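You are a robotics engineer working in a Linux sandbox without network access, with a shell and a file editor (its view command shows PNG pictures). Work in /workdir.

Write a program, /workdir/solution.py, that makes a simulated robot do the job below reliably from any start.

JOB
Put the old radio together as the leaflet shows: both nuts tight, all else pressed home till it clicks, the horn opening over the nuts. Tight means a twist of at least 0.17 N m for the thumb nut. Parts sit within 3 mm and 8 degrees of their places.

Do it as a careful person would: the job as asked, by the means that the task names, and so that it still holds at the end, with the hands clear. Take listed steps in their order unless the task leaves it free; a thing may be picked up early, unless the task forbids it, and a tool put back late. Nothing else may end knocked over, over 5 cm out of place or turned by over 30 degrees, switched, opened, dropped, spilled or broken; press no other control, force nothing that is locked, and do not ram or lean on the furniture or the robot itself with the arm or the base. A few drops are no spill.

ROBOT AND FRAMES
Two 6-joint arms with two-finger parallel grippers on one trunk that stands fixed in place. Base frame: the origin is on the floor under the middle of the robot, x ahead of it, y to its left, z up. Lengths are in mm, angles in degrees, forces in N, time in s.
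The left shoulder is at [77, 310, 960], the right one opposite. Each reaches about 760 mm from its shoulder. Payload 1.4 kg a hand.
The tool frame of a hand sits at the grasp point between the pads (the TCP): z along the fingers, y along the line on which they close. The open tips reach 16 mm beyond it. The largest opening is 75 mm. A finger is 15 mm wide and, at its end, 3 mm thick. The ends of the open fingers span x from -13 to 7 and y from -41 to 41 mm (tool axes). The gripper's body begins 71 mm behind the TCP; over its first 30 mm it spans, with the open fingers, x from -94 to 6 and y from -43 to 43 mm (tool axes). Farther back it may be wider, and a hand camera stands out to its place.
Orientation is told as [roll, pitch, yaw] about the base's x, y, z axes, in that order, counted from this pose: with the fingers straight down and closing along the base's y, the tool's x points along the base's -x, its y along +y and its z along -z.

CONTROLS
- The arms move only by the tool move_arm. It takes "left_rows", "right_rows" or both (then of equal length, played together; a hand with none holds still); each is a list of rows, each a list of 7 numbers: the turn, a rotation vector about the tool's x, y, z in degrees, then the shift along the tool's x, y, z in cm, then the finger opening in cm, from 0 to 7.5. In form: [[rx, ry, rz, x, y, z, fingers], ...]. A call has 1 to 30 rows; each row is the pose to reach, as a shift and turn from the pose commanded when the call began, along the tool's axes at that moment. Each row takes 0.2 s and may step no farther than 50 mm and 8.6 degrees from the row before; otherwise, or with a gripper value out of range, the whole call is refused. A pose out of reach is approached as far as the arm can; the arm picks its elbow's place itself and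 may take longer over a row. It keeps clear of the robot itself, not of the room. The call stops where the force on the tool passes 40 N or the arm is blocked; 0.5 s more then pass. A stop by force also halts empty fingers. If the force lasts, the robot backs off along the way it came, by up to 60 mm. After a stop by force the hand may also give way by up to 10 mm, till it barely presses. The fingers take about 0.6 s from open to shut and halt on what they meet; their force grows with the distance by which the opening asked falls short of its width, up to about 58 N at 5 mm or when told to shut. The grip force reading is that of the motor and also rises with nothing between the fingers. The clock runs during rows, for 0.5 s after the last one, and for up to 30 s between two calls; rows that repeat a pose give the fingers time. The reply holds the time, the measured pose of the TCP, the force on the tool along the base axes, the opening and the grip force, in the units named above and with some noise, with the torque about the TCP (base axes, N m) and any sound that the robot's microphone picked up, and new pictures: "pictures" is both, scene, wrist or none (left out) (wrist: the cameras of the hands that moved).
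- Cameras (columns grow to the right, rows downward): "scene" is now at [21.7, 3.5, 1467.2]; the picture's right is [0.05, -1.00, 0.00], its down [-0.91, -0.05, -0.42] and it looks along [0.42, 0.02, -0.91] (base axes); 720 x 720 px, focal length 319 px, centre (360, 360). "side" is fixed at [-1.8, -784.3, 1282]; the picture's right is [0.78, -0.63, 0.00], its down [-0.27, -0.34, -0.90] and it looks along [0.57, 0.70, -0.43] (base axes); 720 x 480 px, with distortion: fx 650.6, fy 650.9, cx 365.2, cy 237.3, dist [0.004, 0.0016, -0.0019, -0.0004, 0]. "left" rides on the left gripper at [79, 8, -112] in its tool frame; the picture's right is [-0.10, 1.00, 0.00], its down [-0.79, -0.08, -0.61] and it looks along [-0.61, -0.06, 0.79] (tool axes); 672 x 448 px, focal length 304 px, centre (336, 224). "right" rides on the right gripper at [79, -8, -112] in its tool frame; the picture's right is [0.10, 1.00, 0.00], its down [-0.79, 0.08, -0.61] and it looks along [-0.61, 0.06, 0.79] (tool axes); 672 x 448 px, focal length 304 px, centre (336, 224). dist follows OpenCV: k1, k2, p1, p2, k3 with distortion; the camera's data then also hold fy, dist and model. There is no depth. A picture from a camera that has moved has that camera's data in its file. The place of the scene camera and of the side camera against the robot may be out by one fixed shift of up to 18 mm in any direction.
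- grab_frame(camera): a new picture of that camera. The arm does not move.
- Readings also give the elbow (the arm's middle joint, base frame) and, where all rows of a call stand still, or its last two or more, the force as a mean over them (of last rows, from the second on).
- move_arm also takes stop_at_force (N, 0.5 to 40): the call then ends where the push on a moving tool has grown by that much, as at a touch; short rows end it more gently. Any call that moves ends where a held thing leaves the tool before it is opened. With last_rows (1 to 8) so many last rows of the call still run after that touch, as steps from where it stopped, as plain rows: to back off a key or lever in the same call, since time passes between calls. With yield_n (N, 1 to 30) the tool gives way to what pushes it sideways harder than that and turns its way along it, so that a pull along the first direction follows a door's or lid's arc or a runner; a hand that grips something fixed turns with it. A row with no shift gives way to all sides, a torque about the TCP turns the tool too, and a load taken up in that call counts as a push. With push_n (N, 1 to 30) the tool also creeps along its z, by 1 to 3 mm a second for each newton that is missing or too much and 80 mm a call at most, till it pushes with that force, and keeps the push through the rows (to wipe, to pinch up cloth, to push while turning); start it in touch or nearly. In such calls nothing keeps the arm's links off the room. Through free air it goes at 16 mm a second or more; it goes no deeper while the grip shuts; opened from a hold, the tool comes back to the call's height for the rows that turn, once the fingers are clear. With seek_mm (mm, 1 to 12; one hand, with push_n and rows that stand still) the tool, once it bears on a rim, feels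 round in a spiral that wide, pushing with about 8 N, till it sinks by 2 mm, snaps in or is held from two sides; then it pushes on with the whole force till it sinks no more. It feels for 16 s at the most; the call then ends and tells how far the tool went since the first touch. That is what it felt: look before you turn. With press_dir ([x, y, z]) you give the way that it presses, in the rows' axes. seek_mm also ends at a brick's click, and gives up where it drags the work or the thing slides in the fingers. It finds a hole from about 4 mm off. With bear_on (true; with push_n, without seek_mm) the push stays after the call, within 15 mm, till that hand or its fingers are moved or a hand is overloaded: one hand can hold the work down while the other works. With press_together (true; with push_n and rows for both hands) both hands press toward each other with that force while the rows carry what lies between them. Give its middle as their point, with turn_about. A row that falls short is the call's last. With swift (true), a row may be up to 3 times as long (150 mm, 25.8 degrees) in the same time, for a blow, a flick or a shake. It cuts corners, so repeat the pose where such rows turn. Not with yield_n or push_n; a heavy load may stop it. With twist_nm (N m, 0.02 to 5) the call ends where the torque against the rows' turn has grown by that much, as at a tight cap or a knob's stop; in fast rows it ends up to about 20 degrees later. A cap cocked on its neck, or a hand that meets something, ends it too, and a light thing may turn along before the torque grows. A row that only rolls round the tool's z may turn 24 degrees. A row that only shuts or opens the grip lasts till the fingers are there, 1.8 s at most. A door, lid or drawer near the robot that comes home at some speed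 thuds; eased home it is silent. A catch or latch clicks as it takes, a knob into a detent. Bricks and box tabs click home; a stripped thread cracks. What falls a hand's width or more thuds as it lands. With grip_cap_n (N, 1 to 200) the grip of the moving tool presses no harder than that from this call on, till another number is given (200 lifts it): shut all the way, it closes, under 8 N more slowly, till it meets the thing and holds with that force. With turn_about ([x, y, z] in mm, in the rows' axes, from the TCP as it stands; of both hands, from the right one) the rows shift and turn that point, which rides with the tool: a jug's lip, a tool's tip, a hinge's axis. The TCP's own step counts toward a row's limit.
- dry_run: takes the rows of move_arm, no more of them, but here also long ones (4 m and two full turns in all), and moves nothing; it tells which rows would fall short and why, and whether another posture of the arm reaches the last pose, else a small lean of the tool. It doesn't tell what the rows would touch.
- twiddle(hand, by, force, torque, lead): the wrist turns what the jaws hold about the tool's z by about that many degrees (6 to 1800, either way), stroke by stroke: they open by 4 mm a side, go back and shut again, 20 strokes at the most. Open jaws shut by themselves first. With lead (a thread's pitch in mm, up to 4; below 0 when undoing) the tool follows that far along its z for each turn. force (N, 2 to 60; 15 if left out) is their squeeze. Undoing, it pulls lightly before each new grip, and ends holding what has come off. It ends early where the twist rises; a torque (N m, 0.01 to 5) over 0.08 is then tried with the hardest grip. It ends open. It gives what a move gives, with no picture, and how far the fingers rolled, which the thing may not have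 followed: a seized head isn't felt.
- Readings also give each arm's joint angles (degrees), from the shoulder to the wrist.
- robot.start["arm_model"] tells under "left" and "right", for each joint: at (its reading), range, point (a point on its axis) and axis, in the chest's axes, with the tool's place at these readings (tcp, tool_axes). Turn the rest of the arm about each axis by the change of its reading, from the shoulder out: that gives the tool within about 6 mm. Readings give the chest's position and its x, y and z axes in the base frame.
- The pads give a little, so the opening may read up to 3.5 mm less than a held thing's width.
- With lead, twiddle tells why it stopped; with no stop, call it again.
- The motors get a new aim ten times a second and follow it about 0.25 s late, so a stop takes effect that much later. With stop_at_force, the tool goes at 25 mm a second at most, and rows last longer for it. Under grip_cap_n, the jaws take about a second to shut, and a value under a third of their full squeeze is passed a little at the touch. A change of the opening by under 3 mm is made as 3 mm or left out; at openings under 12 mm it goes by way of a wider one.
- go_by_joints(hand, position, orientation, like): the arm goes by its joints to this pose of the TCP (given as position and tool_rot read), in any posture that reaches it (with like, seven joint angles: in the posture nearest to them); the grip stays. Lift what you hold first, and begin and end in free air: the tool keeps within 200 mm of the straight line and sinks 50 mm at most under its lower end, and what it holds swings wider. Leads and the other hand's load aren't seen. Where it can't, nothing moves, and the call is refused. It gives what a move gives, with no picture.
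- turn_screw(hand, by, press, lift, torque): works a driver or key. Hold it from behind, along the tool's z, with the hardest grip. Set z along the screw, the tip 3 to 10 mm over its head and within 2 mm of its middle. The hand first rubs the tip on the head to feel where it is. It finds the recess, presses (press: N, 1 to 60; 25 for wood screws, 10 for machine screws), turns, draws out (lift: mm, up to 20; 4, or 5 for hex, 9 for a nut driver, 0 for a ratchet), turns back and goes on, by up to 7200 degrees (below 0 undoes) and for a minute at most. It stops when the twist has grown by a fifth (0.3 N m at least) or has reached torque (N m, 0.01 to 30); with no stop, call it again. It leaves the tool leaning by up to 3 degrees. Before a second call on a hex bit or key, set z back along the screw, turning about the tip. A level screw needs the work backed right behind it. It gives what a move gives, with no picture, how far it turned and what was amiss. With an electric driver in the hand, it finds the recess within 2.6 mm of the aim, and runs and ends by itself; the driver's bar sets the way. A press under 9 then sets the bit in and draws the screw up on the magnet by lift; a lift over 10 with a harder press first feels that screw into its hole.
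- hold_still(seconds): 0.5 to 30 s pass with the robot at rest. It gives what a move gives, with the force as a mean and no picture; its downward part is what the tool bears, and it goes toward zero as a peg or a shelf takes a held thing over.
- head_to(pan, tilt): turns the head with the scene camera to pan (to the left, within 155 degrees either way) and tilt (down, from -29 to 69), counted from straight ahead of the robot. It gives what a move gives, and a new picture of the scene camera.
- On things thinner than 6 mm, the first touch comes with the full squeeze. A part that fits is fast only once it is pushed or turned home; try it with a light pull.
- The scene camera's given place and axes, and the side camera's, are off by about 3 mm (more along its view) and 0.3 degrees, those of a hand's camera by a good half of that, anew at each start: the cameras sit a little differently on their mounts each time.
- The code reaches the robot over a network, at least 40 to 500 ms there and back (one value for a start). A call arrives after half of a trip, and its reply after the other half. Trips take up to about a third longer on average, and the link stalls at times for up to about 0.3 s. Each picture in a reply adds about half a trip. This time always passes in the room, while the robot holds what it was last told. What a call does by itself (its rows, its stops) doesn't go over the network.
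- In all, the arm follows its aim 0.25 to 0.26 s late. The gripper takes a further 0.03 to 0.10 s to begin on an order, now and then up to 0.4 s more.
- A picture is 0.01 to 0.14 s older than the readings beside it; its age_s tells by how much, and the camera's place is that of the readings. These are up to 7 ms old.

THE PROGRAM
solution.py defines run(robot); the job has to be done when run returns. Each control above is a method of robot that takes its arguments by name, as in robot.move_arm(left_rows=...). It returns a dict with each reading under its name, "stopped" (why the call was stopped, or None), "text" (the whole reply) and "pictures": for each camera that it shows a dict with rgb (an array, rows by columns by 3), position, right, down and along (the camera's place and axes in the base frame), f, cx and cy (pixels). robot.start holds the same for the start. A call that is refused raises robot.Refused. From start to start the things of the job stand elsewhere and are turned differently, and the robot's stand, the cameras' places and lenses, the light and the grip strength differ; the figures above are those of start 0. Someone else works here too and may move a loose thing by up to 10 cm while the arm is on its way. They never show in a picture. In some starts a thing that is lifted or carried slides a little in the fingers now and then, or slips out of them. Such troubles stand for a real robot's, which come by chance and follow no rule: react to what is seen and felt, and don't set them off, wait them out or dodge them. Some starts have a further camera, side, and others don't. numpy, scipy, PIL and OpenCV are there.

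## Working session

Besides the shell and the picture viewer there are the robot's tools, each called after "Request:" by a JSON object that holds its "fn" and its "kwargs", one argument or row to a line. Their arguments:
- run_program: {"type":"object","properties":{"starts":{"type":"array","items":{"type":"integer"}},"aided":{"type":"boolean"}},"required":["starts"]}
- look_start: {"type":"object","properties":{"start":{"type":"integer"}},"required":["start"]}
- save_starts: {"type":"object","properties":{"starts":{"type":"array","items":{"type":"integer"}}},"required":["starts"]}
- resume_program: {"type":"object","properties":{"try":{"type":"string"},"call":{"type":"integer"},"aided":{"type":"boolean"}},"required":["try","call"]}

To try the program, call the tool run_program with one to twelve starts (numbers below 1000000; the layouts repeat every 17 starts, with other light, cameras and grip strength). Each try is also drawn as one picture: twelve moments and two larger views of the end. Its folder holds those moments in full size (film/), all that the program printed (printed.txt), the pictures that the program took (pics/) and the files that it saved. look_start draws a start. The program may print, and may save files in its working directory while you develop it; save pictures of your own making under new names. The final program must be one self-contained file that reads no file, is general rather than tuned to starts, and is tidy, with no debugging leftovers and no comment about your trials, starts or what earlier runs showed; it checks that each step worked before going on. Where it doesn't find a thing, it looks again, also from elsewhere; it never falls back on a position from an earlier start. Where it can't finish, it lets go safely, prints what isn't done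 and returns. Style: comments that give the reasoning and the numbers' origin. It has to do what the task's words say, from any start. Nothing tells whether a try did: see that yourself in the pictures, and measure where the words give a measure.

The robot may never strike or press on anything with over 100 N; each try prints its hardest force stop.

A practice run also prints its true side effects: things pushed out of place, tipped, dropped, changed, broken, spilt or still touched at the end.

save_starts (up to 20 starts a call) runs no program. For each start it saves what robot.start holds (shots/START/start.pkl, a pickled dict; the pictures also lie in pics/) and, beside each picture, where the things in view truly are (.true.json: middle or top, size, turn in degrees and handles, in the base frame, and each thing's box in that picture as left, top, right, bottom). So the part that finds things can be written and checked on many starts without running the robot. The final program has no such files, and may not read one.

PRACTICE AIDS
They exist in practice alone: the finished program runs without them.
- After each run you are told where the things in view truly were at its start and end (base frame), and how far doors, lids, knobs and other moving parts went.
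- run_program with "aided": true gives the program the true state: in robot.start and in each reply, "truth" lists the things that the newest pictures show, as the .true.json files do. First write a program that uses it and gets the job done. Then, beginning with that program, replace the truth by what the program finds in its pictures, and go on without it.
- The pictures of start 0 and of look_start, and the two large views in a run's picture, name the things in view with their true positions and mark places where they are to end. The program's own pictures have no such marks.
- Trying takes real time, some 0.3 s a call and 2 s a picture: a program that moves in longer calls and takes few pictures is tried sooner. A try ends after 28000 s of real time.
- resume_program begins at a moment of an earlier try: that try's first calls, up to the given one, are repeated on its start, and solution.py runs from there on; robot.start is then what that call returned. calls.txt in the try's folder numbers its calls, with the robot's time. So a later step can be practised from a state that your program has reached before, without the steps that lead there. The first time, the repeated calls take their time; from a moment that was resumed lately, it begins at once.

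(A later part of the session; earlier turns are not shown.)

Request:
{"fn": "run_program", "kwargs": {
  "starts": [8,5,0,3],
  "aided": true
}}

```text
start 8: the program crashed; ended at 420 s after 143 calls; force stops 0; side effects: none; picture: runs/012_start8/film.png
truly, at the start (base frame, mm): radio cabinet middle [535.0, 10.0, 779.0], turned -90.0 degrees; brass link middle [373.0, 14.0, 749.0], turned -174.0 degrees; thumb nut middle [449.0, -330.0, 748.0], turned -177.0 degrees; thumb nut middle [363.0, -156.0, 748.0], turned -176.0 degrees; radio knob middle [352.0, -363.0, 751.0], turned 16.0 degrees; radio knob middle [412.0, -158.0, 751.0], turned 87.0 degrees; radio valve middle [424.0, 437.0, 757.0], turned 133.0 degrees; radio valve middle [395.0, -73.0, 757.0], turned -71.0 degrees; radio valve middle [360.0, 121.0, 757.0], turned -69.0 degrees; radio valve middle [571.0, 430.0, 757.0], turned 7.0 degrees; tuning coil middle [573.0, 311.0, 748.0], turned -90.0 degrees; tuning coil middle [340.0, 267.0, 748.0], turned 82.0 degrees; speaker horn middle [560.0, -384.0, 789.0], turned 158.0 degrees; coil holder middle [420.0, 295.0, 750.0], turned -90.0 degrees; radio leaflet middle [759.0, 261.0, 873.0], turned -90.0 degrees
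truly, at the end (base frame, mm): radio cabinet middle [535.0, 10.0, 779.0], turned -90.0 degrees; brass link middle [493.0, -107.0, 817.0], turned 90.0 degrees; thumb nut middle [537.0, -135.0, 812.0], turned 83.0 degrees; thumb nut middle [364.0, -155.0, 748.0], turned -172.0 degrees; radio knob middle [352.0, -363.0, 751.0], turned 16.0 degrees; radio knob middle [412.0, -158.0, 751.0], turned 87.0 degrees; radio valve middle [424.0, 437.0, 757.0], turned 133.0 degrees; radio valve middle [367.0, -36.0, 757.0], turned 139.0 degrees; radio valve middle [360.0, 121.0, 757.0], turned -69.0 degrees; radio valve middle [571.0, 430.0, 757.0], turned 7.0 degrees; tuning coil middle [573.0, 311.0, 748.0], turned -90.0 degrees; tuning coil middle [340.0, 267.0, 748.0], turned 82.0 degrees; speaker horn middle [560.0, -384.0, 789.0], turned 158.0 degrees; latch leaflet middle [759.0, -220.0, 873.0], turned 90.0 degrees; coil holder middle [420.0, 295.0, 750.0], turned -90.0 degrees
Traceback (most recent call last):
  File "solution.py", line 1809, in run
    screw(w, arm, thing, seat, 14, 24)
    ~~~~~^^^^^^^^^^^^^^^^^^^^^^^^^^^^^
  File "solution.py", line 1746, in screw
    arm.play(rows[:m], gaps[:m], swift=True)
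    ~~~~~~~~^^^^^^^^^^^^^^^^^^^^^^^^^^^^^^^^
  File "solution.py", line 828, in play
    self.reply = self.robot.move_arm(**{self.name + "_rows": rows.tolist()}, **options)
                 ~~~~~~~~~~~~~~~~~~~^^^^^^^^^^^^^^^^^^^^^^^^^^^^^^^^^^^^^^^^^^^^^^^^^^^
  File "solution.py", line 1690, in call
    r = self.last = getattr(self.robot, name)(**kw)
                    ~~~~~~~~~~~~~~~~~~~~~~~~~^^^^^^
Refused: row 1 steps farther than a row can; nothing moved

start 5: the program ran to its end; ended at 174 s after 77 calls; force stops 0; side effects: vr valve0 is still touched; picture: runs/012_start5/film.png
truly, at the start (base frame, mm): radio cabinet middle [535.0, -90.0, 779.0], turned -90.0 degrees; brass link middle [439.0, -372.0, 749.0], turned 122.0 degrees; thumb nut middle [392.0, -255.0, 748.0], turned 103.0 degrees; thumb nut middle [361.0, -300.0, 748.0], turned 97.0 degrees; radio knob middle [362.0, -489.0, 751.0], turned 42.0 degrees; radio knob middle [463.0, -532.0, 751.0], turned -4.0 degrees; radio valve middle [592.0, 156.0, 757.0], turned 19.0 degrees; radio valve middle [586.0, 292.0, 757.0], turned -124.0 degrees; radio valve middle [376.0, -118.0, 757.0], turned -69.0 degrees; radio valve middle [370.0, 341.0, 757.0], turned -2.0 degrees; tuning coil middle [476.0, 341.0, 748.0], turned -175.0 degrees; tuning coil middle [383.0, 23.0, 748.0], turned -158.0 degrees; speaker horn middle [571.0, -371.0, 841.0], turned -104.0 degrees; coil holder middle [420.0, 195.0, 750.0], turned -90.0 degrees
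truly, at the end (base frame, mm): radio cabinet middle [535.0, -90.0, 779.0], turned -90.0 degrees; brass link middle [439.0, -372.0, 749.0], turned 122.0 degrees; thumb nut middle [392.0, -255.0, 748.0], turned 103.0 degrees; thumb nut middle [361.0, -300.0, 748.0], turned 97.0 degrees; radio knob middle [362.0, -489.0, 751.0], turned 42.0 degrees; radio knob middle [493.0, -120.0, 816.0], turned 41.0 degrees; radio valve middle [214.0, 532.0, 1029.0], turned 60.0 degrees; radio valve middle [586.0, 292.0, 757.0], turned -124.0 degrees; radio valve middle [376.0, -118.0, 757.0], turned -69.0 degrees; radio valve middle [370.0, 341.0, 757.0], turned -2.0 degrees; tuning coil middle [476.0, 341.0, 748.0], turned -175.0 degrees; tuning coil middle [383.0, 23.0, 748.0], turned -158.0 degrees; speaker horn middle [571.0, -371.0, 841.0], turned -104.0 degrees

start 0: the program ran to its end; ended at 241 s after 103 calls; force stops 0; side effects: none; picture: runs/012_start0/film.png
truly, at the start (base frame, mm): radio cabinet middle [585.0, -40.0, 779.0], turned -90.0 degrees; brass link middle [391.0, -93.0, 749.0], turned -123.0 degrees; thumb nut middle [465.0, -296.0, 748.0], turned -105.0 degrees; thumb nut middle [455.0, -129.0, 748.0], turned 172.0 degrees; radio knob middle [400.0, -244.0, 751.0], turned 43.0 degrees; radio knob middle [491.0, -396.0, 751.0], turned 81.0 degrees; radio valve middle [426.0, 37.0, 757.0], turned 109.0 degrees; radio valve middle [632.0, 289.0, 757.0], turned -32.0 degrees; radio valve middle [557.0, 378.0, 757.0], turned 47.0 degrees; radio valve middle [466.0, 395.0, 757.0], turned 8.0 degrees; tuning coil middle [643.0, 210.0, 748.0], turned 50.0 degrees; tuning coil middle [432.0, 139.0, 748.0], turned -152.0 degrees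; speaker horn middle [619.0, -394.0, 789.0], turned 13.0 degrees; coil holder middle [470.0, 245.0, 750.0], turned -90.0 degrees
truly, at the end (base frame, mm): radio cabinet middle [585.0, -40.0, 779.0], turned -90.0 degrees; brass link middle [391.0, -93.0, 749.0], turned -123.0 degrees; thumb nut middle [465.0, -296.0, 748.0], turned -105.0 degrees; thumb nut middle [455.0, -129.0, 748.0], turned 172.0 degrees; radio knob middle [400.0, -244.0, 751.0], turned 43.0 degrees; radio knob middle [491.0, -396.0, 751.0], turned 81.0 degrees; radio valve middle [426.0, 37.0, 757.0], turned 109.0 degrees; radio valve middle [632.0, 289.0, 757.0], turned -32.0 degrees; radio valve middle [557.0, 378.0, 757.0], turned 47.0 degrees; radio valve middle [466.0, 395.0, 757.0], turned 8.0 degrees; tuning coil middle [643.0, 210.0, 748.0], turned 50.0 degrees; tuning coil middle [543.0, 52.0, 832.0], turned 90.0 degrees; speaker horn middle [458.0, -540.0, 788.0], turned -29.0 degrees

start 3: the program ran to its end; ended at 298 s after 151 calls; force stops 1, the hardest at 40 N; side effects: vr valve1 on the floor; picture: runs/012_start3/film.png
truly, at the start (base frame, mm): radio cabinet middle [536.0, -20.0, 779.0], turned -90.0 degrees; brass link middle [448.0, -253.0, 749.0], turned 37.0 degrees; thumb nut middle [381.0, -201.0, 748.0], turned -16.0 degrees; thumb nut middle [452.0, -355.0, 748.0], turned 131.0 degrees; radio knob middle [371.0, -67.0, 751.0], turned -130.0 degrees; radio knob middle [379.0, -287.0, 751.0], turned -81.0 degrees; radio valve middle [570.0, 262.0, 757.0], turned 27.0 degrees; radio valve middle [515.0, 448.0, 757.0], turned 11.0 degrees; radio valve middle [395.0, 144.0, 757.0], turned 96.0 degrees; radio valve middle [316.0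, 277.0, 757.0], turned 48.0 degrees; tuning coil middle [492.0, 365.0, 748.0], turned 143.0 degrees; tuning coil middle [489.0, 262.0, 748.0], turned 139.0 degrees; speaker horn middle [555.0, -338.0, 841.0], turned -97.0 degrees; coil holder middle [420.0, 295.0, 750.0], turned -90.0 degrees
truly, at the end (base frame, mm): radio cabinet middle [536.0, -20.0, 779.0], turned -90.0 degrees; brass link middle [448.0, -253.0, 749.0], turned 37.0 degrees; thumb nut middle [381.0, -201.0, 748.0], turned -16.0 degrees; thumb nut middle [452.0, -355.0, 748.0], turned 131.0 degrees; radio knob middle [371.0, -67.0, 751.0], turned -130.0 degrees; radio knob middle [379.0, -287.0, 751.0], turned -81.0 degrees; radio valve middle [570.0, 262.0, 757.0], turned 27.0 degrees; radio valve middle [503.0, 688.0, 17.0], turned 2.0 degrees; radio valve middle [395.0, 144.0, 757.0], turned 96.0 degrees; radio valve middle [316.0, 277.0, 757.0], turned 48.0 degrees; tuning coil middle [495.0, 120.0, 831.0], turned 89.0 degrees; tuning coil middle [500.0, 35.0, 812.0], turned -91.0 degrees; speaker horn middle [524.0, -265.0, 786.0], turned 157.0 degrees; coil holder middle [420.0, 295.0, 750.0], turned -90.0 degrees
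```

```bash
cd /workdir; grep -v "calibration\|errors\|held #\|socket #" runs/012_start8/log.txt | cut -c1-215
```

```text
  17.7 survey #1 cabinet [534.2  11.4 817.9] [ 0.  -0.  -0.1] []
 100.3 STATE ready call 32
 100.4 PLAN link R grip 23 at [-0.   1.2 21.6] z [0.0, -0.34, -0.94] cost 2.2 take 1.2 put 0.9 final
 106.9    loose #16 0.72 0.75 [371.5  19.2 752.1] z [-0.0, 0.0, 1.0]
 106.9   take link [-2.8  0.8  3. ] [0.4 0.1 0.2]
 110.2    loose #17 0.54 0.68 [370.3  22.3 753.3] z [0.01, 0.01, 1.0]
 110.2   at grip link [-2.3  1.8 -0.6] [0.2 0.7 3.7]
 113.4   gripped right gap 14.9 link 15.80 [-1.1 -0.1 -0.3] [ 0.  -0.1  0.2]
 125.5   line up right gap 14.9 [ 2.1  3.7 10.6] [-1.2  0.   2.2] [-1.1 -0.4 -0.9] [ 0.2  0.2 -0.1]
 129.3   line up right gap 14.9 [-0.7  0.3  0.8] [-0.7  0.3 -0.7] [-1.2 -0.4 -0.8] [ 0.2  0.1 -0.1]
 129.3 STATE lined0 call 43
 129.3 tilt 18.666009529231996 lever [  30.2    8.  -277.6]
 136.5    peck -2.5 0 -> [ 1.6  0.7 -2.8] lag [ 0.1  0.6  0.2 -0.6 -0.3  0.2] [1.7, 0.9, 11.7]
 146.5    peck 2.5 0 -> [-4.3  0.1 -2.3] lag [ 0.   0.6  0.3 -0.9 -0.2  0.4] [-5.3, -2.5, 9.1]
 155.0    peck 4.5 0 -> [-5.7  0.6 -2.3] lag [-0.1  0.6  0.2 -0.8  0.3 -0. ] [-0.4, -0.4, 8.1]
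 162.6    peck 0.7 2.5 -> [-0.5  1.8 -6.2] lag [ 0.2  0.3 -0.1  0.1 -0.2  0.3] [-0.2, -0.8, 1.2]
 169.7    peck 0.7 -2.5 -> [-2.5 -2.4 -2.2] lag [ 0.   0.9 -0.2 -0.5 -0.1  0.3] [2.5, 2.2, 9.7]
 173.0   line up right gap 14.9 [-2.1 -0.7 -0.2] [ 0.2 -0.2 -1.2] [ 0.9  0.3 -0.8] [0.2 0.2 0.1]
 178.1    peck 0.7 0 -> [-1.  -0.2 -6.2] lag [ 0.   0.3 -0.  -0.1  0.   0.3] [-1.7, -1.4, 0.2]
 178.1 STATE in0 call 55
 180.3     pushed 2 h [-0.7 -1.2  0.3] F [2.4, 0.7, 1.3] T [-0.02, 0.02, 0.01] lag [ 0.1  0.3 -0.1  0.5 -0.1  0. ] gap 14.9 t 136.6 
 182.6     pushed 4 h [-0.9 -1.3  0. ] F [4.1, 1.7, 3.9] T [0.14, -0.05, 0.01] lag [-0.   0.2  0.3  0.5  0.1 -0. ] gap 14.9 t 138.1 
 185.3     pushed 8 h [-1.1 -1.4 -0.8] F [-3.7, -1.6, 5.8] T [0.12, -0.16, -0.06] lag [ 0.   0.4  0.4  1.1  0.1 -0.1] gap 14.9 t 139.7 
 188.0     pushed 12 h [-1.2 -2.1 -1.1] F [-3.5, -2.0, 10.3] T [0.2, -0.16, 0.05] lag [ 0.1  0.6  0.9  1.4  0.2 -0. ] gap 14.9 t 141.3 
 190.5     pushed 16 h [-2.2 -2.1 -2.2] F [-2.7, -2.3, 14.2] T [0.32, -0.26, 0.05] lag [-0.1  0.9  0.8  2.1  0.4 -0.1] gap 14.9 t 142.9 
 192.9     pushed 20 h [-2.7 -2.6 -3. ] F [-2.2, -0.7, 18.7] T [0.14, -0.37, -0.03] lag [ 0.   1.   1.3  2.4  0.4 -0.1] gap 14.9 t 144.5 
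 195.6     pushed 25 h [-5.2 -3.5 -4.7] F [0.3, 1.2, 21.3] T [0.19, -0.32, -0.01] lag [-0.1  1.5  1.   3.2  0.6 -0. ] gap 14.9 t 146.0 
 198.6     eased 3 h [-0.8 -2.1 -0.6] F [4.3, 2.0, 8.6] T [-0.18, -0.01, -0.05] lag [-0.   0.4  0.6  0.7  0.3 -0. ] gap 14.9 t 147.8 
 200.9     eased 1 h [ 0.1 -2.1  0.3] F [-4.1, -2.2, -0.1] T [-0.05, -0.07, -0.01] lag [ 0.1  0.2  0.   0.3 -0.1 -0.1] gap 14.9 t 149.4 
 202.2   rel held [-0.2  0.5  0.4] [-0.4 -0.1 -0.3]
 203.8     opened h [-0.1 -2.2  0.4] F [-6.06, -2.9, -0.06] T [-0.01, -0.05, -0.04] lag [ 0.1  0.   0.4 -0.2 -0.  -0. ] gap 22.8 t 151.3 
 206.1    seated #26 0.60 [ 491.5 -105.4  821.8] z [0.01, 0.01, 1.0]
 206.2   rel [-0.   0.3  0.1] [ 0.2  0.3 -0.2]
 206.3 PLAN thumb nut R grip 16 at [-1.2  0.  21.1] z [0.34, -0.0, -0.94] cost 4.8 take 1.3 put 3.5 final
 209.2    loose #28 0.96 0.92 [ 359.3 -153.1  754.3] z [0.0, 0.0, 1.0]
 209.2   take thumb nut [ 3.1  1.  -1.6] [ 0.2  0.1 -0.1]
 211.6    loose #29 0.90 0.89 [ 358.6 -153.6  753.8] z [0.01, -0.0, 1.0]
 211.6   at grip thumb nut [ 2.  -1.2  0.9] [-0.3  0.6  0. ]
 213.7   gripped right gap 22.4 thumb nut 24.60 [-2.9  1.7  0.3] [ 0.2 -0.6  0.1]
 215.3   call 75 STOPPED stopped in row 5 (right hand): the held thing left the tool; the commanded pose is now the measured one
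 219.7 SETBACK it slipped out of the fingers
 226.4 survey #31 cabinet [534.3  11.4 817.9] [-0.  -0.  -0.1] []
 226.5 PLAN thumb nut R grip 16 at [-1.2  0.  21.1] z [0.34, -0.0, -0.94] cost 4.8 take 1.3 put 3.5 final
 231.4    loose #32 0.97 0.97 [ 443.9 -330.1  753.4] z [0.0, 0.0, 1.0]
 231.4   take thumb nut [ 3.8  0.4 -0.9] [ 0.2  0.2 -0.1]
 234.2    loose #33 0.93 0.93 [ 444.2 -329.6  753. ] z [0.01, 0.01, 1.0]
 234.2   at grip thumb nut [2.2 2.7 0.8] [0.5 0.7 0.1]
 236.8   gripped right gap 23.4 thumb nut 24.60 [-3.7 -1.6 -0.4] [ 0.1 -0.3  0.1]
 244.5   line up right gap 23.4 [-4.7  0.4 10.5] [ 1.4  0.3 -0.6] [ 2.4  0.6 -1.2] [ 0.  -0.3  0.3]
 249.0   line up right gap 23.4 [ 0.7  0.2 -0.4] [0.2 0.3 0.2] [ 1.2  1.  -0.5] [-0.3  0.   0.1]
 249.0 STATE lined2 call 90
 249.0 tilt 20.077682126028165 lever [   2.4   19.  -274.5]
 254.4    peck 0.7 0 -> [ 0.1 -0.3  0.5] lag [ 0.1  0.2  0.8 -1.  -0.   0.4] [3.7, 2.4, 6.9]
 254.4 STATE in2 call 91
 254.4 span 180.0 tilt 20.664563729857193 slack [21.8 29.9 37.  42.6 46.4 48.2 48.  45.8 41.7 35.8 28.4 20.1 11.3] room [ 6.6  6.5  5.5  3.9  3.3  0.2 -0.2  0.7 -0.5 -0.4  1.2  3.2  5. ]
 260.1     stroke 0 twist 0.05 grip 17 h [ 0.7  0.7 10.4] F [-9.0, -4.4, -0.1] T [-0.01, -0.07, 0.03] lag [ 0.1 -0.2  1.  -0.7 -0.1  0.5] gap 23.8 t 204.3 
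 261.4    seated #38 0.61 [ 492.8 -133.6  834.2] z [-0.06, 0.02, 1.0]
 261.4      nut [ 2.   0.5 10.8] [(None, None), (None, None)]
 268.7     stroke 1 twist 0.05 grip 41 h [0.2 0.9 9.5] F [0.7, 0.6, 1.1] T [0.01, 0.04, 0.02] lag [ 0.   0.   0.5 -0.4  0.   0.3] gap 0.0 t 214.7 
 273.6     stroke 2 twist 0.10 grip 36 h [0.2 0.7 8.7] F [2.5, 2.1, 1.1] T [-0.03, 0.0, 0.03] lag [-0.   0.3 -0.2  0.2  0.1  0.4] gap 0.0 t 224.7 
 280.6     stroke 3 twist 0.05 grip 36 h [-0.3  1.5  8.8] F [-2.8, -1.7, 0.1] T [-0.04, 0.02, -0.02] lag [-0.   0.4 -0.2  0.1 -0.1  0.2] gap 0.0 t 234.8 
 281.5    seated #39 0.16 [ 490.6 -135.3  826.9] z [-0.01, -0.01, 1.0]
 281.6      nut [-0.2 -1.2  3.5] [(None, None), (None, None)]
 290.4     stroke 4 twist 0.07 grip 32 h [1.1 0.4 9.8] F [-6.4, -3.0, -0.1] T [0.0, -0.02, 0.05] lag [ 0.   0.3 -0.   0.1 -0.   0.3] gap 0.0 t 245.4 
 296.1     stroke 5 twist 0.01 grip 32 h [0.2 1.2 9.6] F [-6.3, -2.7, -1.2] T [0.03, 0.0, 0.08] lag [-0.1  0.   0.5 -0.5 -0.1  0.2] gap 0.0 t 255.7 
 302.2     stroke 6 twist 0.06 grip 32 h [0.7 0.2 9.3] F [-4.3, -2.0, 1.1] T [-0.05, 0.01, 0.05] lag [ 0.1  0.1  0.5 -0.4 -0.1  0.4] gap 0.0 t 265.7 
 303.1    seated #40 0.11 [ 492.5 -132.6  832.9] z [0.0, 0.04, 1.0]
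 303.1      nut [1.7 1.5 9.5] [(None, None), (None, None)]
 309.0     stroke 7 twist -0.01 grip 34 h [1.  0.5 9.2] F [4.2, 1.9, 1.2] T [-0.03, 0.01, 0.01] lag [ 0.  -0.   0.7 -0.5 -0.1  0.1] gap 0.0 t 276.2 
 315.8     stroke 8 twist -0.06 grip 30 h [1.3 0.9 9.1] F [-3.0, -2.2, 0.1] T [-0.02, 0.0, -0.02] lag [ 0.  -0.2  1.1 -0.8 -0.1 -0. ] gap 0.0 t 286.5 
 323.2     stroke 9 twist 0.07 grip 32 h [0.7 0.5 9.1] F [-3.1, -1.5, 0.2] T [0.0, 0.02, 0.01] lag [ 0.1  0.5 -0.1  0.1 -0.1  0.3] gap 0.0 t 296.9 
 324.3    seated #41 0.08 [ 493.2 -137.6  829.1] z [0.03, 0.05, 1.0]
 324.3      nut [ 2.3 -3.6  5.7] [(None, None), (None, None)]
 331.0     stroke 10 twist 0.04 grip 32 h [1.6 0.2 8.4] F [1.7, 0.4, 0.9] T [-0.03, 0.01, -0.02] lag [ 0.1  0.1  0.6 -0.3 -0.1  0.4] gap 0.0 t 307.8 
 336.8     stroke 11 twist 0.03 grip 29 h [1.3 0.3 7.9] F [-7.6, -4.2, -0.5] T [0.03, 0.0, 0.06] lag [ 0.   0.2  0.3 -0.1  0.   0.2] gap 0.0 t 318.1 
 344.2     stroke 12 twist -0.01 grip 31 h [1.8 1.1 7.3] F [-6.5, -2.8, 0.5] T [-0.03, -0.04, 0.01] lag [-0.1 -0.4  1.3 -0.8  0.1  0.2] gap 0.0 t 328.5 
 345.2    seated #42 0.17 [ 490.8 -132.9  827.4] z [0.01, -0.02, 1.0]
 345.2      nut [-0.1  1.2  3.9] [(None, None), (None, None)]
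 355.3     stroke 13 twist 0.05 grip 36 h [1.3 0.8 7.5] F [-7.5, -4.1, 0.1] T [-0.03, -0.02, 0.03] lag [ 0.  -0.1  0.9 -0.5 -0.   0.4] gap 0.0 t 339.3 
 362.8     stroke 14 twist 0.01 grip 29 h [1.8 0.8 7.1] F [-7.5, -3.5, -0.6] T [-0.03, -0.01, 0.0] lag [ 0.  -0.1  0.9 -0.5 -0.1  0.2] gap 0.0 t 349.5 
 369.8     stroke 15 twist 0.07 grip 32 h [1.1 1.1 7.4] F [-5.4, -2.4, 0.1] T [0.03, 0.0, 0.0] lag [ 0.   0.2  0.5 -0.3 -0.1  0.4] gap 0.0 t 359.6 
 371.1    seated #43 0.25 [ 491.6 -134.8  825.3] z [-0.01, -0.06, 1.0]
 371.1      nut [ 0.7 -0.8  1.9] [(None, None), (None, None)]
 379.5     stroke 16 twist 0.02 grip 32 h [2.2 1.  7.1] F [4.7, 2.4, -0.3] T [-0.03, 0.03, 0.01] lag [ 0.  -0.2  1.3 -0.8 -0.   0.4] gap 0.0 t 370.5 
 388.5     stroke 17 twist 0.05 grip 31 h [1.8 0.  6.1] F [-4.6, -2.0, -0.2] T [0.0, -0.04, 0.01] lag [ 0.1 -0.2  1.2 -0.8  0.1  0.5] gap 0.0 t 380.6 
 397.6     stroke 18 twist 0.06 grip 29 h [2.2 0.5 6.1] F [-8.0, -3.4, 0.6] T [-0.01, 0.01, 0.03] lag [ 0.1 -0.1  1.  -0.5 -0.   0.5] gap 0.0 t 390.8 
 398.7    seated #44 0.30 [ 490.6 -126.6  832.5] z [-0.03, -0.05, 1.0]
 398.7      nut [-0.3  7.4  9.1] [(None, None), (None, None)]
 405.8     stroke 19 twist 0.03 grip 30 h [1.7 1.  6. ] F [-5.5, -3.2, -0.3] T [0.01, 0.03, 0.03] lag [ 0.1 -0.4  1.6 -1.1 -0.3  0.5] gap 0.0 t 401.6 
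 412.6     stroke 20 twist 0.01 grip 4 h [2.1 1.  5.9] F [-6.0, -2.0, 0.2] T [0.02, -0.02, 0.02] lag [-0.  -0.2  1.3 -0.8  0.1  0.3] gap 0.0 t 411.8 
 416.8   call 141 STOPPED stopped in row 2 (right hand): the held thing left the tool; the commanded pose is now the measured one
 416.9     stroke 21 twist -0.00 grip 22 h [2.6 0.  5.9] F [1.5, 0.8, 0.6] T [-0.01, -0.08, 0.03] lag [0. 0. 0. 0. 0. 0.] gap 0.0 t 419.1 
 418.1    seated #45 0.33 [ 491.1 -132.7  829. ] z [0.04, -0.03, 1.0]
 418.1      nut [0.2 1.3 5.6] [(None, None), (None, None)]
```

```bash
cd /workdir; ls; ls src dev runs; wc -l src/*.py dev/x3.py
```

```text
dev
pics
runs
shots
solution.py
src
start0
v
dev:
base.py
benches.pkl
build.sh
cab.pkl
cab2.pkl
cabfit.py
colours.pkl
ex2.py
ex_common.py
kin0.py
kinfit.py
kinfit2.py
kinfit3.py
lib.py
mock.py
mont.py
par.py
partviews.py
pv.pkl
pvshow.py
shapefit.py
t1.py
t10.py
t11.py
t12.py
t13.py
t14.py
t2.py
t3.py
t4.py
t5.py
t6.py
t7.py
t8.py
t9.py
tools.py
x1.py
x2.py
x3.py

runs:
002_start16
003_start16
004_start10
004_start13
004_start15
005_start10
006_start17
006_start18
006_start19
006_start20
006_start21
006_start22
006_start23
006_start24
006_start25
007_start25
007_start26
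007_start28
007_start29
007_start31
007_start33
008_start5
008_start8
009_start5
009_start8
010_start5
010_start8
011_start8
012_start0
012_start3
012_start5
012_start8

src:
a_geometry.py
b_models.py
c_vision.py
d_arm.py
e_bench.py
f_plan.py
g_work.py
z_debug.py
  270 src/a_geometry.py
  188 src/b_models.py
  203 src/c_vision.py
  253 src/d_arm.py
  283 src/e_bench.py
  227 src/f_plan.py
  194 src/g_work.py
   95 src/z_debug.py
  128 dev/x3.py
 1841 total
```

```bash
cd /workdir; cat src/a_geometry.py src/b_models.py
```

```text
import copy
import itertools

import cv2
import numpy as np
from numpy.lib.stride_tricks import sliding_window_view
from scipy import ndimage
from scipy.optimize import least_squares
from scipy.spatial import ConvexHull
from scipy.spatial.transform import Rotation

# ---------------------------------------------------------------------------------------------
# Poses. All are 4 x 4 matrices (or stacks of them), in mm and degrees.
# ---------------------------------------------------------------------------------------------

X, Y, Z = np.eye(3)


def unit(v):
    return v / (np.linalg.norm(v, axis=-1, keepdims=True) + 1e-12)


def pose(rot=None, at=(0, 0, 0)):
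    rot, at = np.eye(3) if rot is None else np.asarray(rot), np.asarray(at, float)
    T = np.zeros(np.broadcast_shapes(rot.shape[:-2], at.shape[:-1]) + (4, 4))
    T[..., :3, :3], T[..., :3, 3], T[..., 3, 3] = rot, at, 1
    return T


def shift(v):
    return pose(at=v)


def turn(axis, degrees=1.0, about=(0, 0, 0)):
    """A turn by the rotation vector axis * degrees that leaves the point `about` in place."""
    vector = np.radians(np.asarray(degrees, float)[..., None] * axis)
    rot = Rotation.from_rotvec(vector.reshape(-1, 3)).as_matrix().reshape(vector.shape + (3,))
    return pose(rot, about - rot @ np.asarray(about, float))


def turn_of(T):
    rot = T[..., :3, :3]
    vector = Rotation.from_matrix(rot.reshape(-1, 3, 3)).as_rotvec(degrees=True)
    return vector.reshape(rot.shape[:-1])


def inv(T):
    back = np.swapaxes(T[..., :3, :3], -1, -2)
    return pose(back, -(back @ T[..., :3, 3:])[..., 0])


def carry(T, points):
    """Points (n x 3, or one point) given in the frame T, in T's parent frame."""
    points = np.asarray(points, float)
    if points.ndim == 1:
        return T[..., :3, :3] @ points + T[..., :3, 3]
    return points @ np.swapaxes(T[..., :3, :3], -1, -2) + T[..., None, :3, 3]


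def swing(a, b, about=(0, 0, 0)):
    """The shortest turn that takes direction a to direction b."""
    axis = np.cross(a, b)
    return turn(unit(axis), np.degrees(np.arctan2(np.linalg.norm(axis), a @ b)), about)


def angle(a, b):
    return np.degrees(np.arccos(np.clip((unit(a) * unit(b)).sum(-1), -1, 1)))


def line(A, B, step=8.0, turn_step=4.0):
    """Poses on the straight way from A (left out) to B."""
    way, vector = B[:3, 3] - A[:3, 3], turn_of(B @ inv(A))
    n = int(np.ceil(max(np.linalg.norm(way) / step, np.linalg.norm(vector) / turn_step, 1e-6)))
    share = np.arange(1, n + 1) / n
    return pose(turn(vector, share)[:, :3, :3] @ A[:3, :3], A[:3, 3] + share[:, None] * way)


def grid(*axes):
    return np.array(list(itertools.product(*axes)), float)


def spaced(low, high, step):
    return np.linspace(low, high, int(np.ceil((high - low) / step)) + 1)


# ---------------------------------------------------------------------------------------------
# Shapes. One description of a thing serves to find it in pictures and to keep clear of it.
# ---------------------------------------------------------------------------------------------

WOOD, BRASS, BLACK, CHROME, RED, GREEN, BLUE, BROWN, CREAM, WHITE, PANEL, PINE = range(12)


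class Shape:
    """A union of lathed solids, blocks and pipes.

    skin:    surface points with their colours.
    hoops:   circles on curved faces (centre, axis, radius, radial and axial part of the
             normal), from which the outline for any viewpoint follows.
    creases: points on sharp or painted edges (point, tangent, the normals on either side).
    """

    def __init__(self, fine=1.0):
        self.fine = fine
        self.skin, self.hoops, self.creases, self.solids = [], [], [], []

    def _circle(self, T, r, z, step):
        a = np.linspace(0, 2 * np.pi, max(8, int(2 * np.pi * r / step)), endpoint=False)
        out = np.c_[np.cos(a), np.sin(a), 0 * a] @ T[:3, :3].T
        return T[:3, 3] + z * T[:3, 2] + r * out, out

    def _paint(self, points, colour):
        self.skin.append(np.c_[points, np.full(len(points), colour)])

    def circle(self, T, r, z, one=(0, 1), other=(0, 1)):
        points, out = self._circle(T, r, z, 2 * self.fine)
        normals = [n[0] * out + n[1] * T[:3, 2] for n in (one, other)]
        self.creases.append(np.hstack([points, np.cross(T[:3, 2], out), *normals]))
        return self

    def ring(self, centre, inner, outer, colour):
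        """A ring painted on a level face."""
        for skin in self.skin:
            r = np.linalg.norm(skin[:, :3] - centre, axis=1)
            skin[(inner <= r) & (r <= outer), 3] = colour
        for r in (inner, outer):
            if r:
                self.circle(shift(centre), r, 0)
        return self

    def lathe(self, profile, T=pose()):
        """profile: (radius, height, colour of the face that begins there), anticlockwise."""
        corners = np.array([p[:2] for p in profile], float)
        sides = np.roll(corners, -1, 0) - corners
        normals = unit(np.c_[sides[:, 1], -sides[:, 0]])
        for i, (corner, side, normal) in enumerate(zip(corners, sides, normals)):
            if corner[0] == 0 and side[0] == 0:
                continue
            n = int(np.ceil(np.linalg.norm(side) / self.fine))
            for k, (r, z) in enumerate(corner + (np.arange(n)[:, None] + 0.5) / n * side):
                self._paint(self._circle(T, r, z, self.fine)[0], profile[i][2])
                if normal[0] > 0.05 and k % 2 == 0:
                    self.hoops.append([np.r_[T[:3, 3] + z * T[:3, 2], T[:3, 2], r, normal]])
            before = normals[i - 1]
            sharp = before[0] * normal[1] - before[1] * normal[0] > 0.8
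            if corner[0] > 0 and (sharp or profile[i][2] != profile[i - 1][2]):
                self.circle(T, *corner, before, normal)
            elif corner[0] > 0 and before[0] * normal[1] - before[1] * normal[0] > 0:
                # A gentle bend is an outline only where the view grazes it.
                for share in np.arange(0.1, 1, 0.1):
                    self.hoops.append([np.r_[T[:3, 3] + corner[1] * T[:3, 2], T[:3, 2], corner[0],
                                             unit(before + share * (normal - before))]])

        def distance(points):
            p = carry(inv(T), points)
            p = np.c_[np.hypot(p[:, 0], p[:, 1]), p[:, 2]]
            near, inside = np.full(len(p), np.inf), np.zeros(len(p), bool)
            for corner, side in zip(corners, sides):
                if corner[0] == 0 and side[0] == 0:
                    continue
                d = p - corner
                along = np.clip(d @ side / (side @ side), 0, 1)
                near = np.minimum(near, np.hypot(*(d - along[:, None] * side).T))
                if side[1]:
                    share = d[:, 1] / side[1]
                    level = (d[:, 1] >= 0) != (d[:, 1] >= side[1])
                    inside ^= level & (d[:, 0] < share * side[0])
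            return np.where(inside, -near, near)

        self.solids.append(distance)
        return self

    def block(self, low, high, colour, rounded=0.0, edged=True):
        low, high = np.array(low, float), np.array(high, float)
        for k, side in itertools.product(range(3), (low, high)):
            self._paint(grid(*[[side[i]] if i == k else spaced(low[i], high[i], self.fine)
                               for i in range(3)]), colour)
        low, high = low + rounded, high - rounded
        for k, a, b in itertools.product(range(3), (-1, 1), (-1, 1)):
            tangent, one, other = np.roll(np.eye(3), -k, 0) * [[1], [a], [b]]
            half = (high - low) / 2
            points = (low + high) / 2 + (one + other) * half
            points = points + spaced(-half[k], half[k], 2 * self.fine)[:, None] * tangent
            store, rest = ((self.hoops, [tangent, (rounded, 1, 0)]) if rounded
                           else (self.creases, [tangent, one, other]))
            if edged:
                store.append(np.c_[points, np.tile(np.ravel(rest), (len(points), 1))])

        def distance(points):
            d = np.maximum(low - points, points - high)
            return np.linalg.norm(np.maximum(d, 0), axis=1) + np.minimum(d.max(1), 0) - rounded

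        self.solids.append(distance)
        return self

    def pipe(self, knots, colour):
        """knots: (x, y, z, radius) along its middle line."""
        knots, balls = np.array(knots, float), []
        for a, b in zip(knots, knots[1:]):
            length, axis = np.linalg.norm(b[:3] - a[:3]), unit(b[:3] - a[:3])
            for k, along in enumerate(spaced(0, length, self.fine)):
                ball = a + (b - a) * along / length
                self._paint(self._circle(shift(ball[:3]) @ swing(Z, axis), ball[3], 0,
                                         self.fine)[0], colour)
                if k % 2 == 0:
                    balls.append(ball)
                    self.hoops.append([np.r_[ball[:3], axis, ball[3], 1, (a[3] - b[3]) / length]])

        def distance(points):
            near = np.full(len(points), np.inf)
            for ball in balls:
                near = np.minimum(near, np.linalg.norm(points - ball[:3], axis=1) - ball[3])
            return near

        self.solids.append(distance)
        return self

    def done(self):
        skin = np.vstack(self.skin)
        skin = skin[self.distance(skin[:, :3]) > -0.3]
        self.points, self.colours = skin[:, :3], skin[:, 3].astype(int)
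        self.normals = unit(np.stack([self.distance(self.points + d) - self.distance(self.points - d)
                                      for d in 0.2 * np.eye(3)], 1))
        self.hoops = np.vstack(self.hoops or [np.zeros((0, 9))])
        self.creases = np.vstack(self.creases or [np.zeros((0, 12))])
        self.low, self.high = self.points.min(0), self.points.max(0)
        self.middle = (self.low + self.high) / 2
        self.radius = np.linalg.norm(self.points - self.middle, axis=1).max()
        cells = np.floor(self.points / (6 * self.fine))
        self.sparse = self.points[np.unique(cells, axis=0, return_index=True)[1]]
        self.table = None
        return self

    def distance(self, points):
        return np.min([solid(points) for solid in self.solids], 0)

    def quick_distance(self, points):
        """The same from a table that reaches 24 mm round the shape; farther out a lower bound."""
        step, origin = 1.5 * self.fine, self.low - 24
        if self.table is None:
            axes = [np.arange(a, b + 24 + step, step) for a, b in zip(origin, self.high)]
            cells = np.stack(np.meshgrid(*axes, indexing="ij"), -1)
            self.table = self.distance(cells.reshape(-1, 3)).reshape(cells.shape[:3])
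        index = (points - origin) / step
        inside = np.clip(index, 0, np.array(self.table.shape) - 1)
        near = ndimage.map_coordinates(self.table, inside.T, order=1)
        beyond = np.linalg.norm(index - inside, axis=1) * step
        return np.where(beyond > 0, np.hypot(near, beyond), near)

    def edges(self, eye):
        """The edge points seen from `eye`, each with the normal of its plane through the eye."""
        centre, axis, (r, radial, axial) = self.hoops[:, :3], self.hoops[:, 3:6], self.hoops[:, 6:].T
        up = ((eye - centre) * axis).sum(1)
        level = eye - centre - up[:, None] * axis
        cos = (r - axial * up / radial) / (np.linalg.norm(level, axis=1) + 1e-9)
        some, sin = np.abs(cos) < 1, np.sqrt(np.clip(1 - cos ** 2, 0, 1))
        points, normals = [], []
        for side in (-1, 1):
            out = cos[:, None] * unit(level) + side * sin[:, None] * np.cross(axis, unit(level))
            points.append((centre + r[:, None] * out)[some])
            normals.append((radial[:, None] * out + axial[:, None] * axis)[some])
        point, tangent, one, other = np.split(self.creases, 4, 1)
        ray = unit(eye - point)
        facing = np.maximum((ray * one).sum(1), (ray * other).sum(1)) > 0.03
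        points.append(point[facing])
        normals.append(np.cross(tangent, ray)[facing])
        points, normals = np.vstack(points), np.vstack(normals)
        depths = np.r_[0, np.geomspace(1.5, 2 * self.radius, 12)]
        rays = points[:, None] + depths[:, None] * unit(eye - points)[:, None]
        seen = self.quick_distance(rays.reshape(-1, 3)).reshape(len(points), -1).min(1) > -0.45
        return points[seen], normals[seen]


# ---------------------------------------------------------------------------------------------
# The radio. Its sizes were measured in hand-camera pictures.
# The cabinet's frame lies in the middle of its panel: x toward the valves, y toward the coils.
# A part's frame lies at the end that goes in first, with z along the way that it comes out.
# ---------------------------------------------------------------------------------------------

PANEL_HEIGHT = 64
VALVE_SOCKETS = [(42, 135), (42, 75), (42, 15), (42, -45)]
HORN_SOCKET = (40, -122)
COIL_SOCKETS = [(-42, 140), (-42, 92)]
DIALS = [(-42, 35), (-42, -30)]
STUDS = [(-42, -88.4), (-42, -146.4)]


def cabinet_shape():
    shape = Shape(2).block((-80, -170, -12), (80, 170, 0), PANEL)
    shape.block((-89, -179, -PANEL_HEIGHT), (89, 179, -12), BROWN, edged=False)
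    for at, colour in zip(VALVE_SOCKETS, (RED, WHITE, BRASS, WHITE)):
        shape.ring((*at, 0), 13.6, 21.2, colour)
    shape.ring((*HORN_SOCKET, 0), 21, 26.2, BRASS)
    for ((x, y), colour), pin in itertools.product(zip(COIL_SOCKETS, (GREEN, BLUE)), (-9, 9)):
        shape.ring((x + pin, y, 0), 2.7, 7.6, colour)
    for at, radius, colour in zip(DIALS, (22.1, 14.2), (BROWN, CREAM)):
        shape.ring((*at, 0), 0, radius, colour)
    for at in DIALS:
        shape.lathe([(0, 0, BRASS), (3, 0, BRASS), (3, 12, BRASS), (0, 13, BRASS)], shift((*at, 0)))
    for at in STUDS:
        shape.lathe([(r, z, BRASS) for r, z in [(0, 0), (7, 0), (7, 2.8), (5.8, 4), (3, 4), (3, 14.3),
                                                (0, 15)]], shift((*at, 0)))
    return shape.done()


def holder_shape():
    """Its top is hardly lighter than the table, so its shaded sides and its holes must tell."""
    shape = Shape(2).block((-35, -60, 0), (35, 60, 20), PINE)
    for skin in shape.skin:
        skin[skin[:, 2] < 19, 3] = BROWN
    for x, y in grid((-12, 12), (-24, 24)):
        shape.ring((x, y, 20), 0, 3, BROWN)
    return shape.done()


def link_shape():
    shape = Shape().block((-38, -8.9, 0), (38, 8.9, 2), BRASS)
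    shape.block((-7.9, -6.9, 2), (7.9, 6.9, 17.6), BLACK, rounded=1.5)
    return shape.ring((-29, 0, 2), 0, 4, BLACK).ring((29, 0, 2), 0, 4, BLACK).done()


def nut_shape():
    return Shape().lathe([(0, 0, BRASS), (6, 0, BRASS), (6, 5, BRASS), (12.3, 5, BRASS),
                          (12.3, 17, BRASS), (3, 17, BLACK), (0, 17, BLACK)]).done()


def knob_shape(skirt, colour):
    return Shape().lathe([(0, 0, colour), (skirt, 0, colour), (skirt, 2.7, colour),
                          (12.4, 3.5, colour), (12.4, 20.3, colour), (11, 23, colour),
                          (7, 23, BRASS), (0, 23, BRASS)]).done()


def valve_shape(colour):
    bulb = [(12.3, 22.4), (16.5, 40), (16.5, 57.6), (10.8, 69.3), (10.8, 81.5), (7, 86.2), (0, 87)]
    return Shape().lathe([(0, 0, BLACK), (12.8, 0, BLACK), (12.8, 22.3, colour)]
                         + [(r, z, colour) for r, z in bulb]).done()


def coil_shape(colour):
    shape = Shape().block((-8, -16, 11.5), (8, 16, 27.4), BLACK, rounded=1.5)
    shape.lathe([(14, -7, colour), (25.5, -7, colour), (25.5, 7, colour), (14, 7, colour)],
                shift((0, 0, 51)) @ turn(Y, 90))
    for y in (-9, 9):
        shape.lathe([(0, 0, BRASS), (1.4, 0.6, BRASS), (2, 2, BRASS), (2, 12.5, BRASS),
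                     (0, 12.5, BRASS)], shift((0, y, 0)))
    return shape.done()


def horn_shape():
    """The bell opens along x."""
    shape = Shape(2).lathe([(0, 0, BRASS), (19.6, 0, BRASS), (19.6, 26.4, BRASS), (0, 26.4, BRASS)])
    shape.pipe([(0, 0, 26, 6.8), (0, 0, 58, 7.2), (-36, 0, 96, 8.7), (-36, 0, 141, 10.7),
                (-21, 0, 147, 11.4)], BLACK)
    bell = shift((0, 0, 147)) @ turn(Y, 90)
    shape.lathe([(0, -21, BLACK), (11.4, -21, BLACK), (15.3, 5, BLACK), (26.6, 25, BLACK),
                 (41.5, 40, BLACK), (55, 51, BLACK), (0, 51, BLACK)], bell)
    return shape.circle(bell, 55, 51.2, (1, 0), (0, 1)).done()


def pinches(width, middle, closing, in_tool=(0, 0, 4), cost=0.0):
    """The grips that close along `closing` on the part's point `middle`, from every side.

    That point comes to lie at `in_tool`. Each row: the tool's pose in the part, width, cost.
    """
    frame = shift(middle) @ swing(Y, unit(np.array(closing) + [1e-6, 0, 0]))
    tools = frame @ turn(Y, np.arange(0, 360, 10)) @ shift(-np.array(in_tool))
    return [(T, width, cost) for T in tools]


def around(axis, start, degrees):
    return [carry(turn(axis, d), start) for d in degrees]


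class Kind:
    """A sort of part: its shape, how it may lie on the table and how it may be gripped.

    fold:  how many turns about its z leave it looking the same (24 stands for round).
    downs: for each way that it may lie, roughly which of its directions points down. The first
           so many are `usual`; the others come only from a fall.
    """

    def __init__(self, name, shape, colour, fold, downs, grips=(), usual=1):
        self.name, self.shape, self.colour, self.round = name, shape, colour, fold == 24
        self.spins, self.usual = turn(Z, np.arange(fold) * 360 / fold), usual
        faces = ConvexHull(shape.points).equations
        self.rests = []
        for down in downs:
            # It settles on the face of its hull that lies that way from its middle.
            depth = -(faces[:, :3] @ shape.middle + faces[:, 3])
            face = np.argmax(faces[:, :3] @ np.array(down, float) / depth)
            tilt = swing(unit(faces[face, :3] + [1e-6, 0, 0]), -Z)
            self.rests.append(shift(depth[face] * Z) @ tilt @ shift(-shape.middle))
        if grips:
            self.grips, self.widths, self.costs = map(np.array, zip(*grips))

    def lying(self, at, step, rests=None):
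        """Its poses on the table at `at`, turned in steps of so many degrees."""
        poses = []
        for rest in self.rests if rests is None else rests:
            span = 360 / len(self.spins) if abs(rest[2, 2]) > 0.99 else 360
            poses += list(shift(at) @ turn(Z, np.arange(0, span, step)) @ rest)
        return np.array(poses)


# Low parts are taken with the very tips, so that these stay 3 mm clear of what lies below.
TIPS = (2, 0, 9)


def valve_kind(name, colour):
    grips = (pinches(33, (0, 0, 49), Y) + pinches(21.6, (0, 0, 77), Y, TIPS, 1.5)
             + pinches(25.6, (0, 0, 11), Y, TIPS, 1.0))
    return Kind(name, valve_shape(colour), colour, 24, [(1, 0, -0.5), -Z], grips, 2)


def knob_kind(name, skirt, colour):
    return Kind(name, knob_shape(skirt, colour), colour, 24, [-Z, Z, X],
                pinches(24.8, (0, 0, 14), Y, TIPS))


def coil_kind(name, colour):
    grips = pinches(16, (0, 0, 21), X, TIPS, 0.5) + pinches(14, (0, 0, 70), X, cost=0.5)
    grips += pinches(32, (0, 0, 18), Y, (2, 0, 12), 0.5)
    for slant in (-40, -20, 0, 20, 40):
        grips += pinches(51, (0, 0, 51), carry(turn(X, slant), Y), (2, 0, 12), abs(slant) / 60)
    return Kind(name, coil_shape(colour), colour, 2, [X, Y], grips)


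def horn_kind():
    grips = []
    for closing in around(Z, Y, range(0, 360, 15)):
        grips += pinches(14, (0, 0, 44), closing, (-2, 0, 2))
        grips += pinches(19.5, (-36, 0, 118), closing, (-4, 0, -2), 1.0)
    for closing in around(X, Y, range(0, 360, 15)):
        grips += pinches(26, (-12, 0, 147), closing, (-2, 0, 2), 1.5)
    return Kind("horn", horn_shape(), BLACK, 1, [(1, 0, 0.4), (-0.03, 0, -1), Y, -Y], grips, 2)


CABINET = cabinet_shape()
HOLDER = Kind("coil holder", holder_shape(), BROWN, 2, [-Z])
LINK = Kind("link", link_shape(), BRASS, 2, [-Z, Y, (0.3, 0, 1)],
            pinches(13.8, (0, 0, 12.5), Y, TIPS) + pinches(15.8, (0, 0, 12.5), X, TIPS))
NUT = Kind("thumb nut", nut_shape(), BRASS, 24, [-Z, Z, (1, 0, 0.1)],
           pinches(24.6, (0, 0, 12), Y, TIPS))
BROWN_KNOB, CREAM_KNOB = knob_kind("brown knob", 24, BROWN), knob_kind("cream knob", 16, CREAM)
RED_VALVE, GOLD_VALVE = valve_kind("red valve", RED), valve_kind("gold valve", BRASS)
SILVER_VALVE = valve_kind("silver valve", CHROME)
GREEN_COIL, BLUE_COIL = coil_kind("green coil", GREEN), coil_kind("blue coil", BLUE)
HORN = horn_kind()
PARTS = [LINK, NUT, NUT, BROWN_KNOB, CREAM_KNOB, RED_VALVE, SILVER_VALVE, GOLD_VALVE, SILVER_VALVE,
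         GREEN_COIL, BLUE_COIL, HORN]


# Where each of these goes, in the leaflet's order: its socket, how far above the panel its lower
# end sits when home and when it first meets rim or pin, and its turn about the upright.
SEATS = ([(np.mean(STUDS, 0), 4, 15, 90)] + [(at, 6, 15, 0) for at in STUDS]
         + [(at, 0, 13, 0) for at in DIALS] + [(at, -15, 0, 0) for at in VALVE_SOCKETS]
         + [(at, -11.5, 0, 90) for at in COIL_SOCKETS] + [(HORN_SOCKET, -20, 0, 180)])
DEPTHS = [meets - home for _, home, meets, _ in SEATS]
SEATS = [shift((*at, home)) @ turn(Z, degrees) for at, home, _, degrees in SEATS]
```

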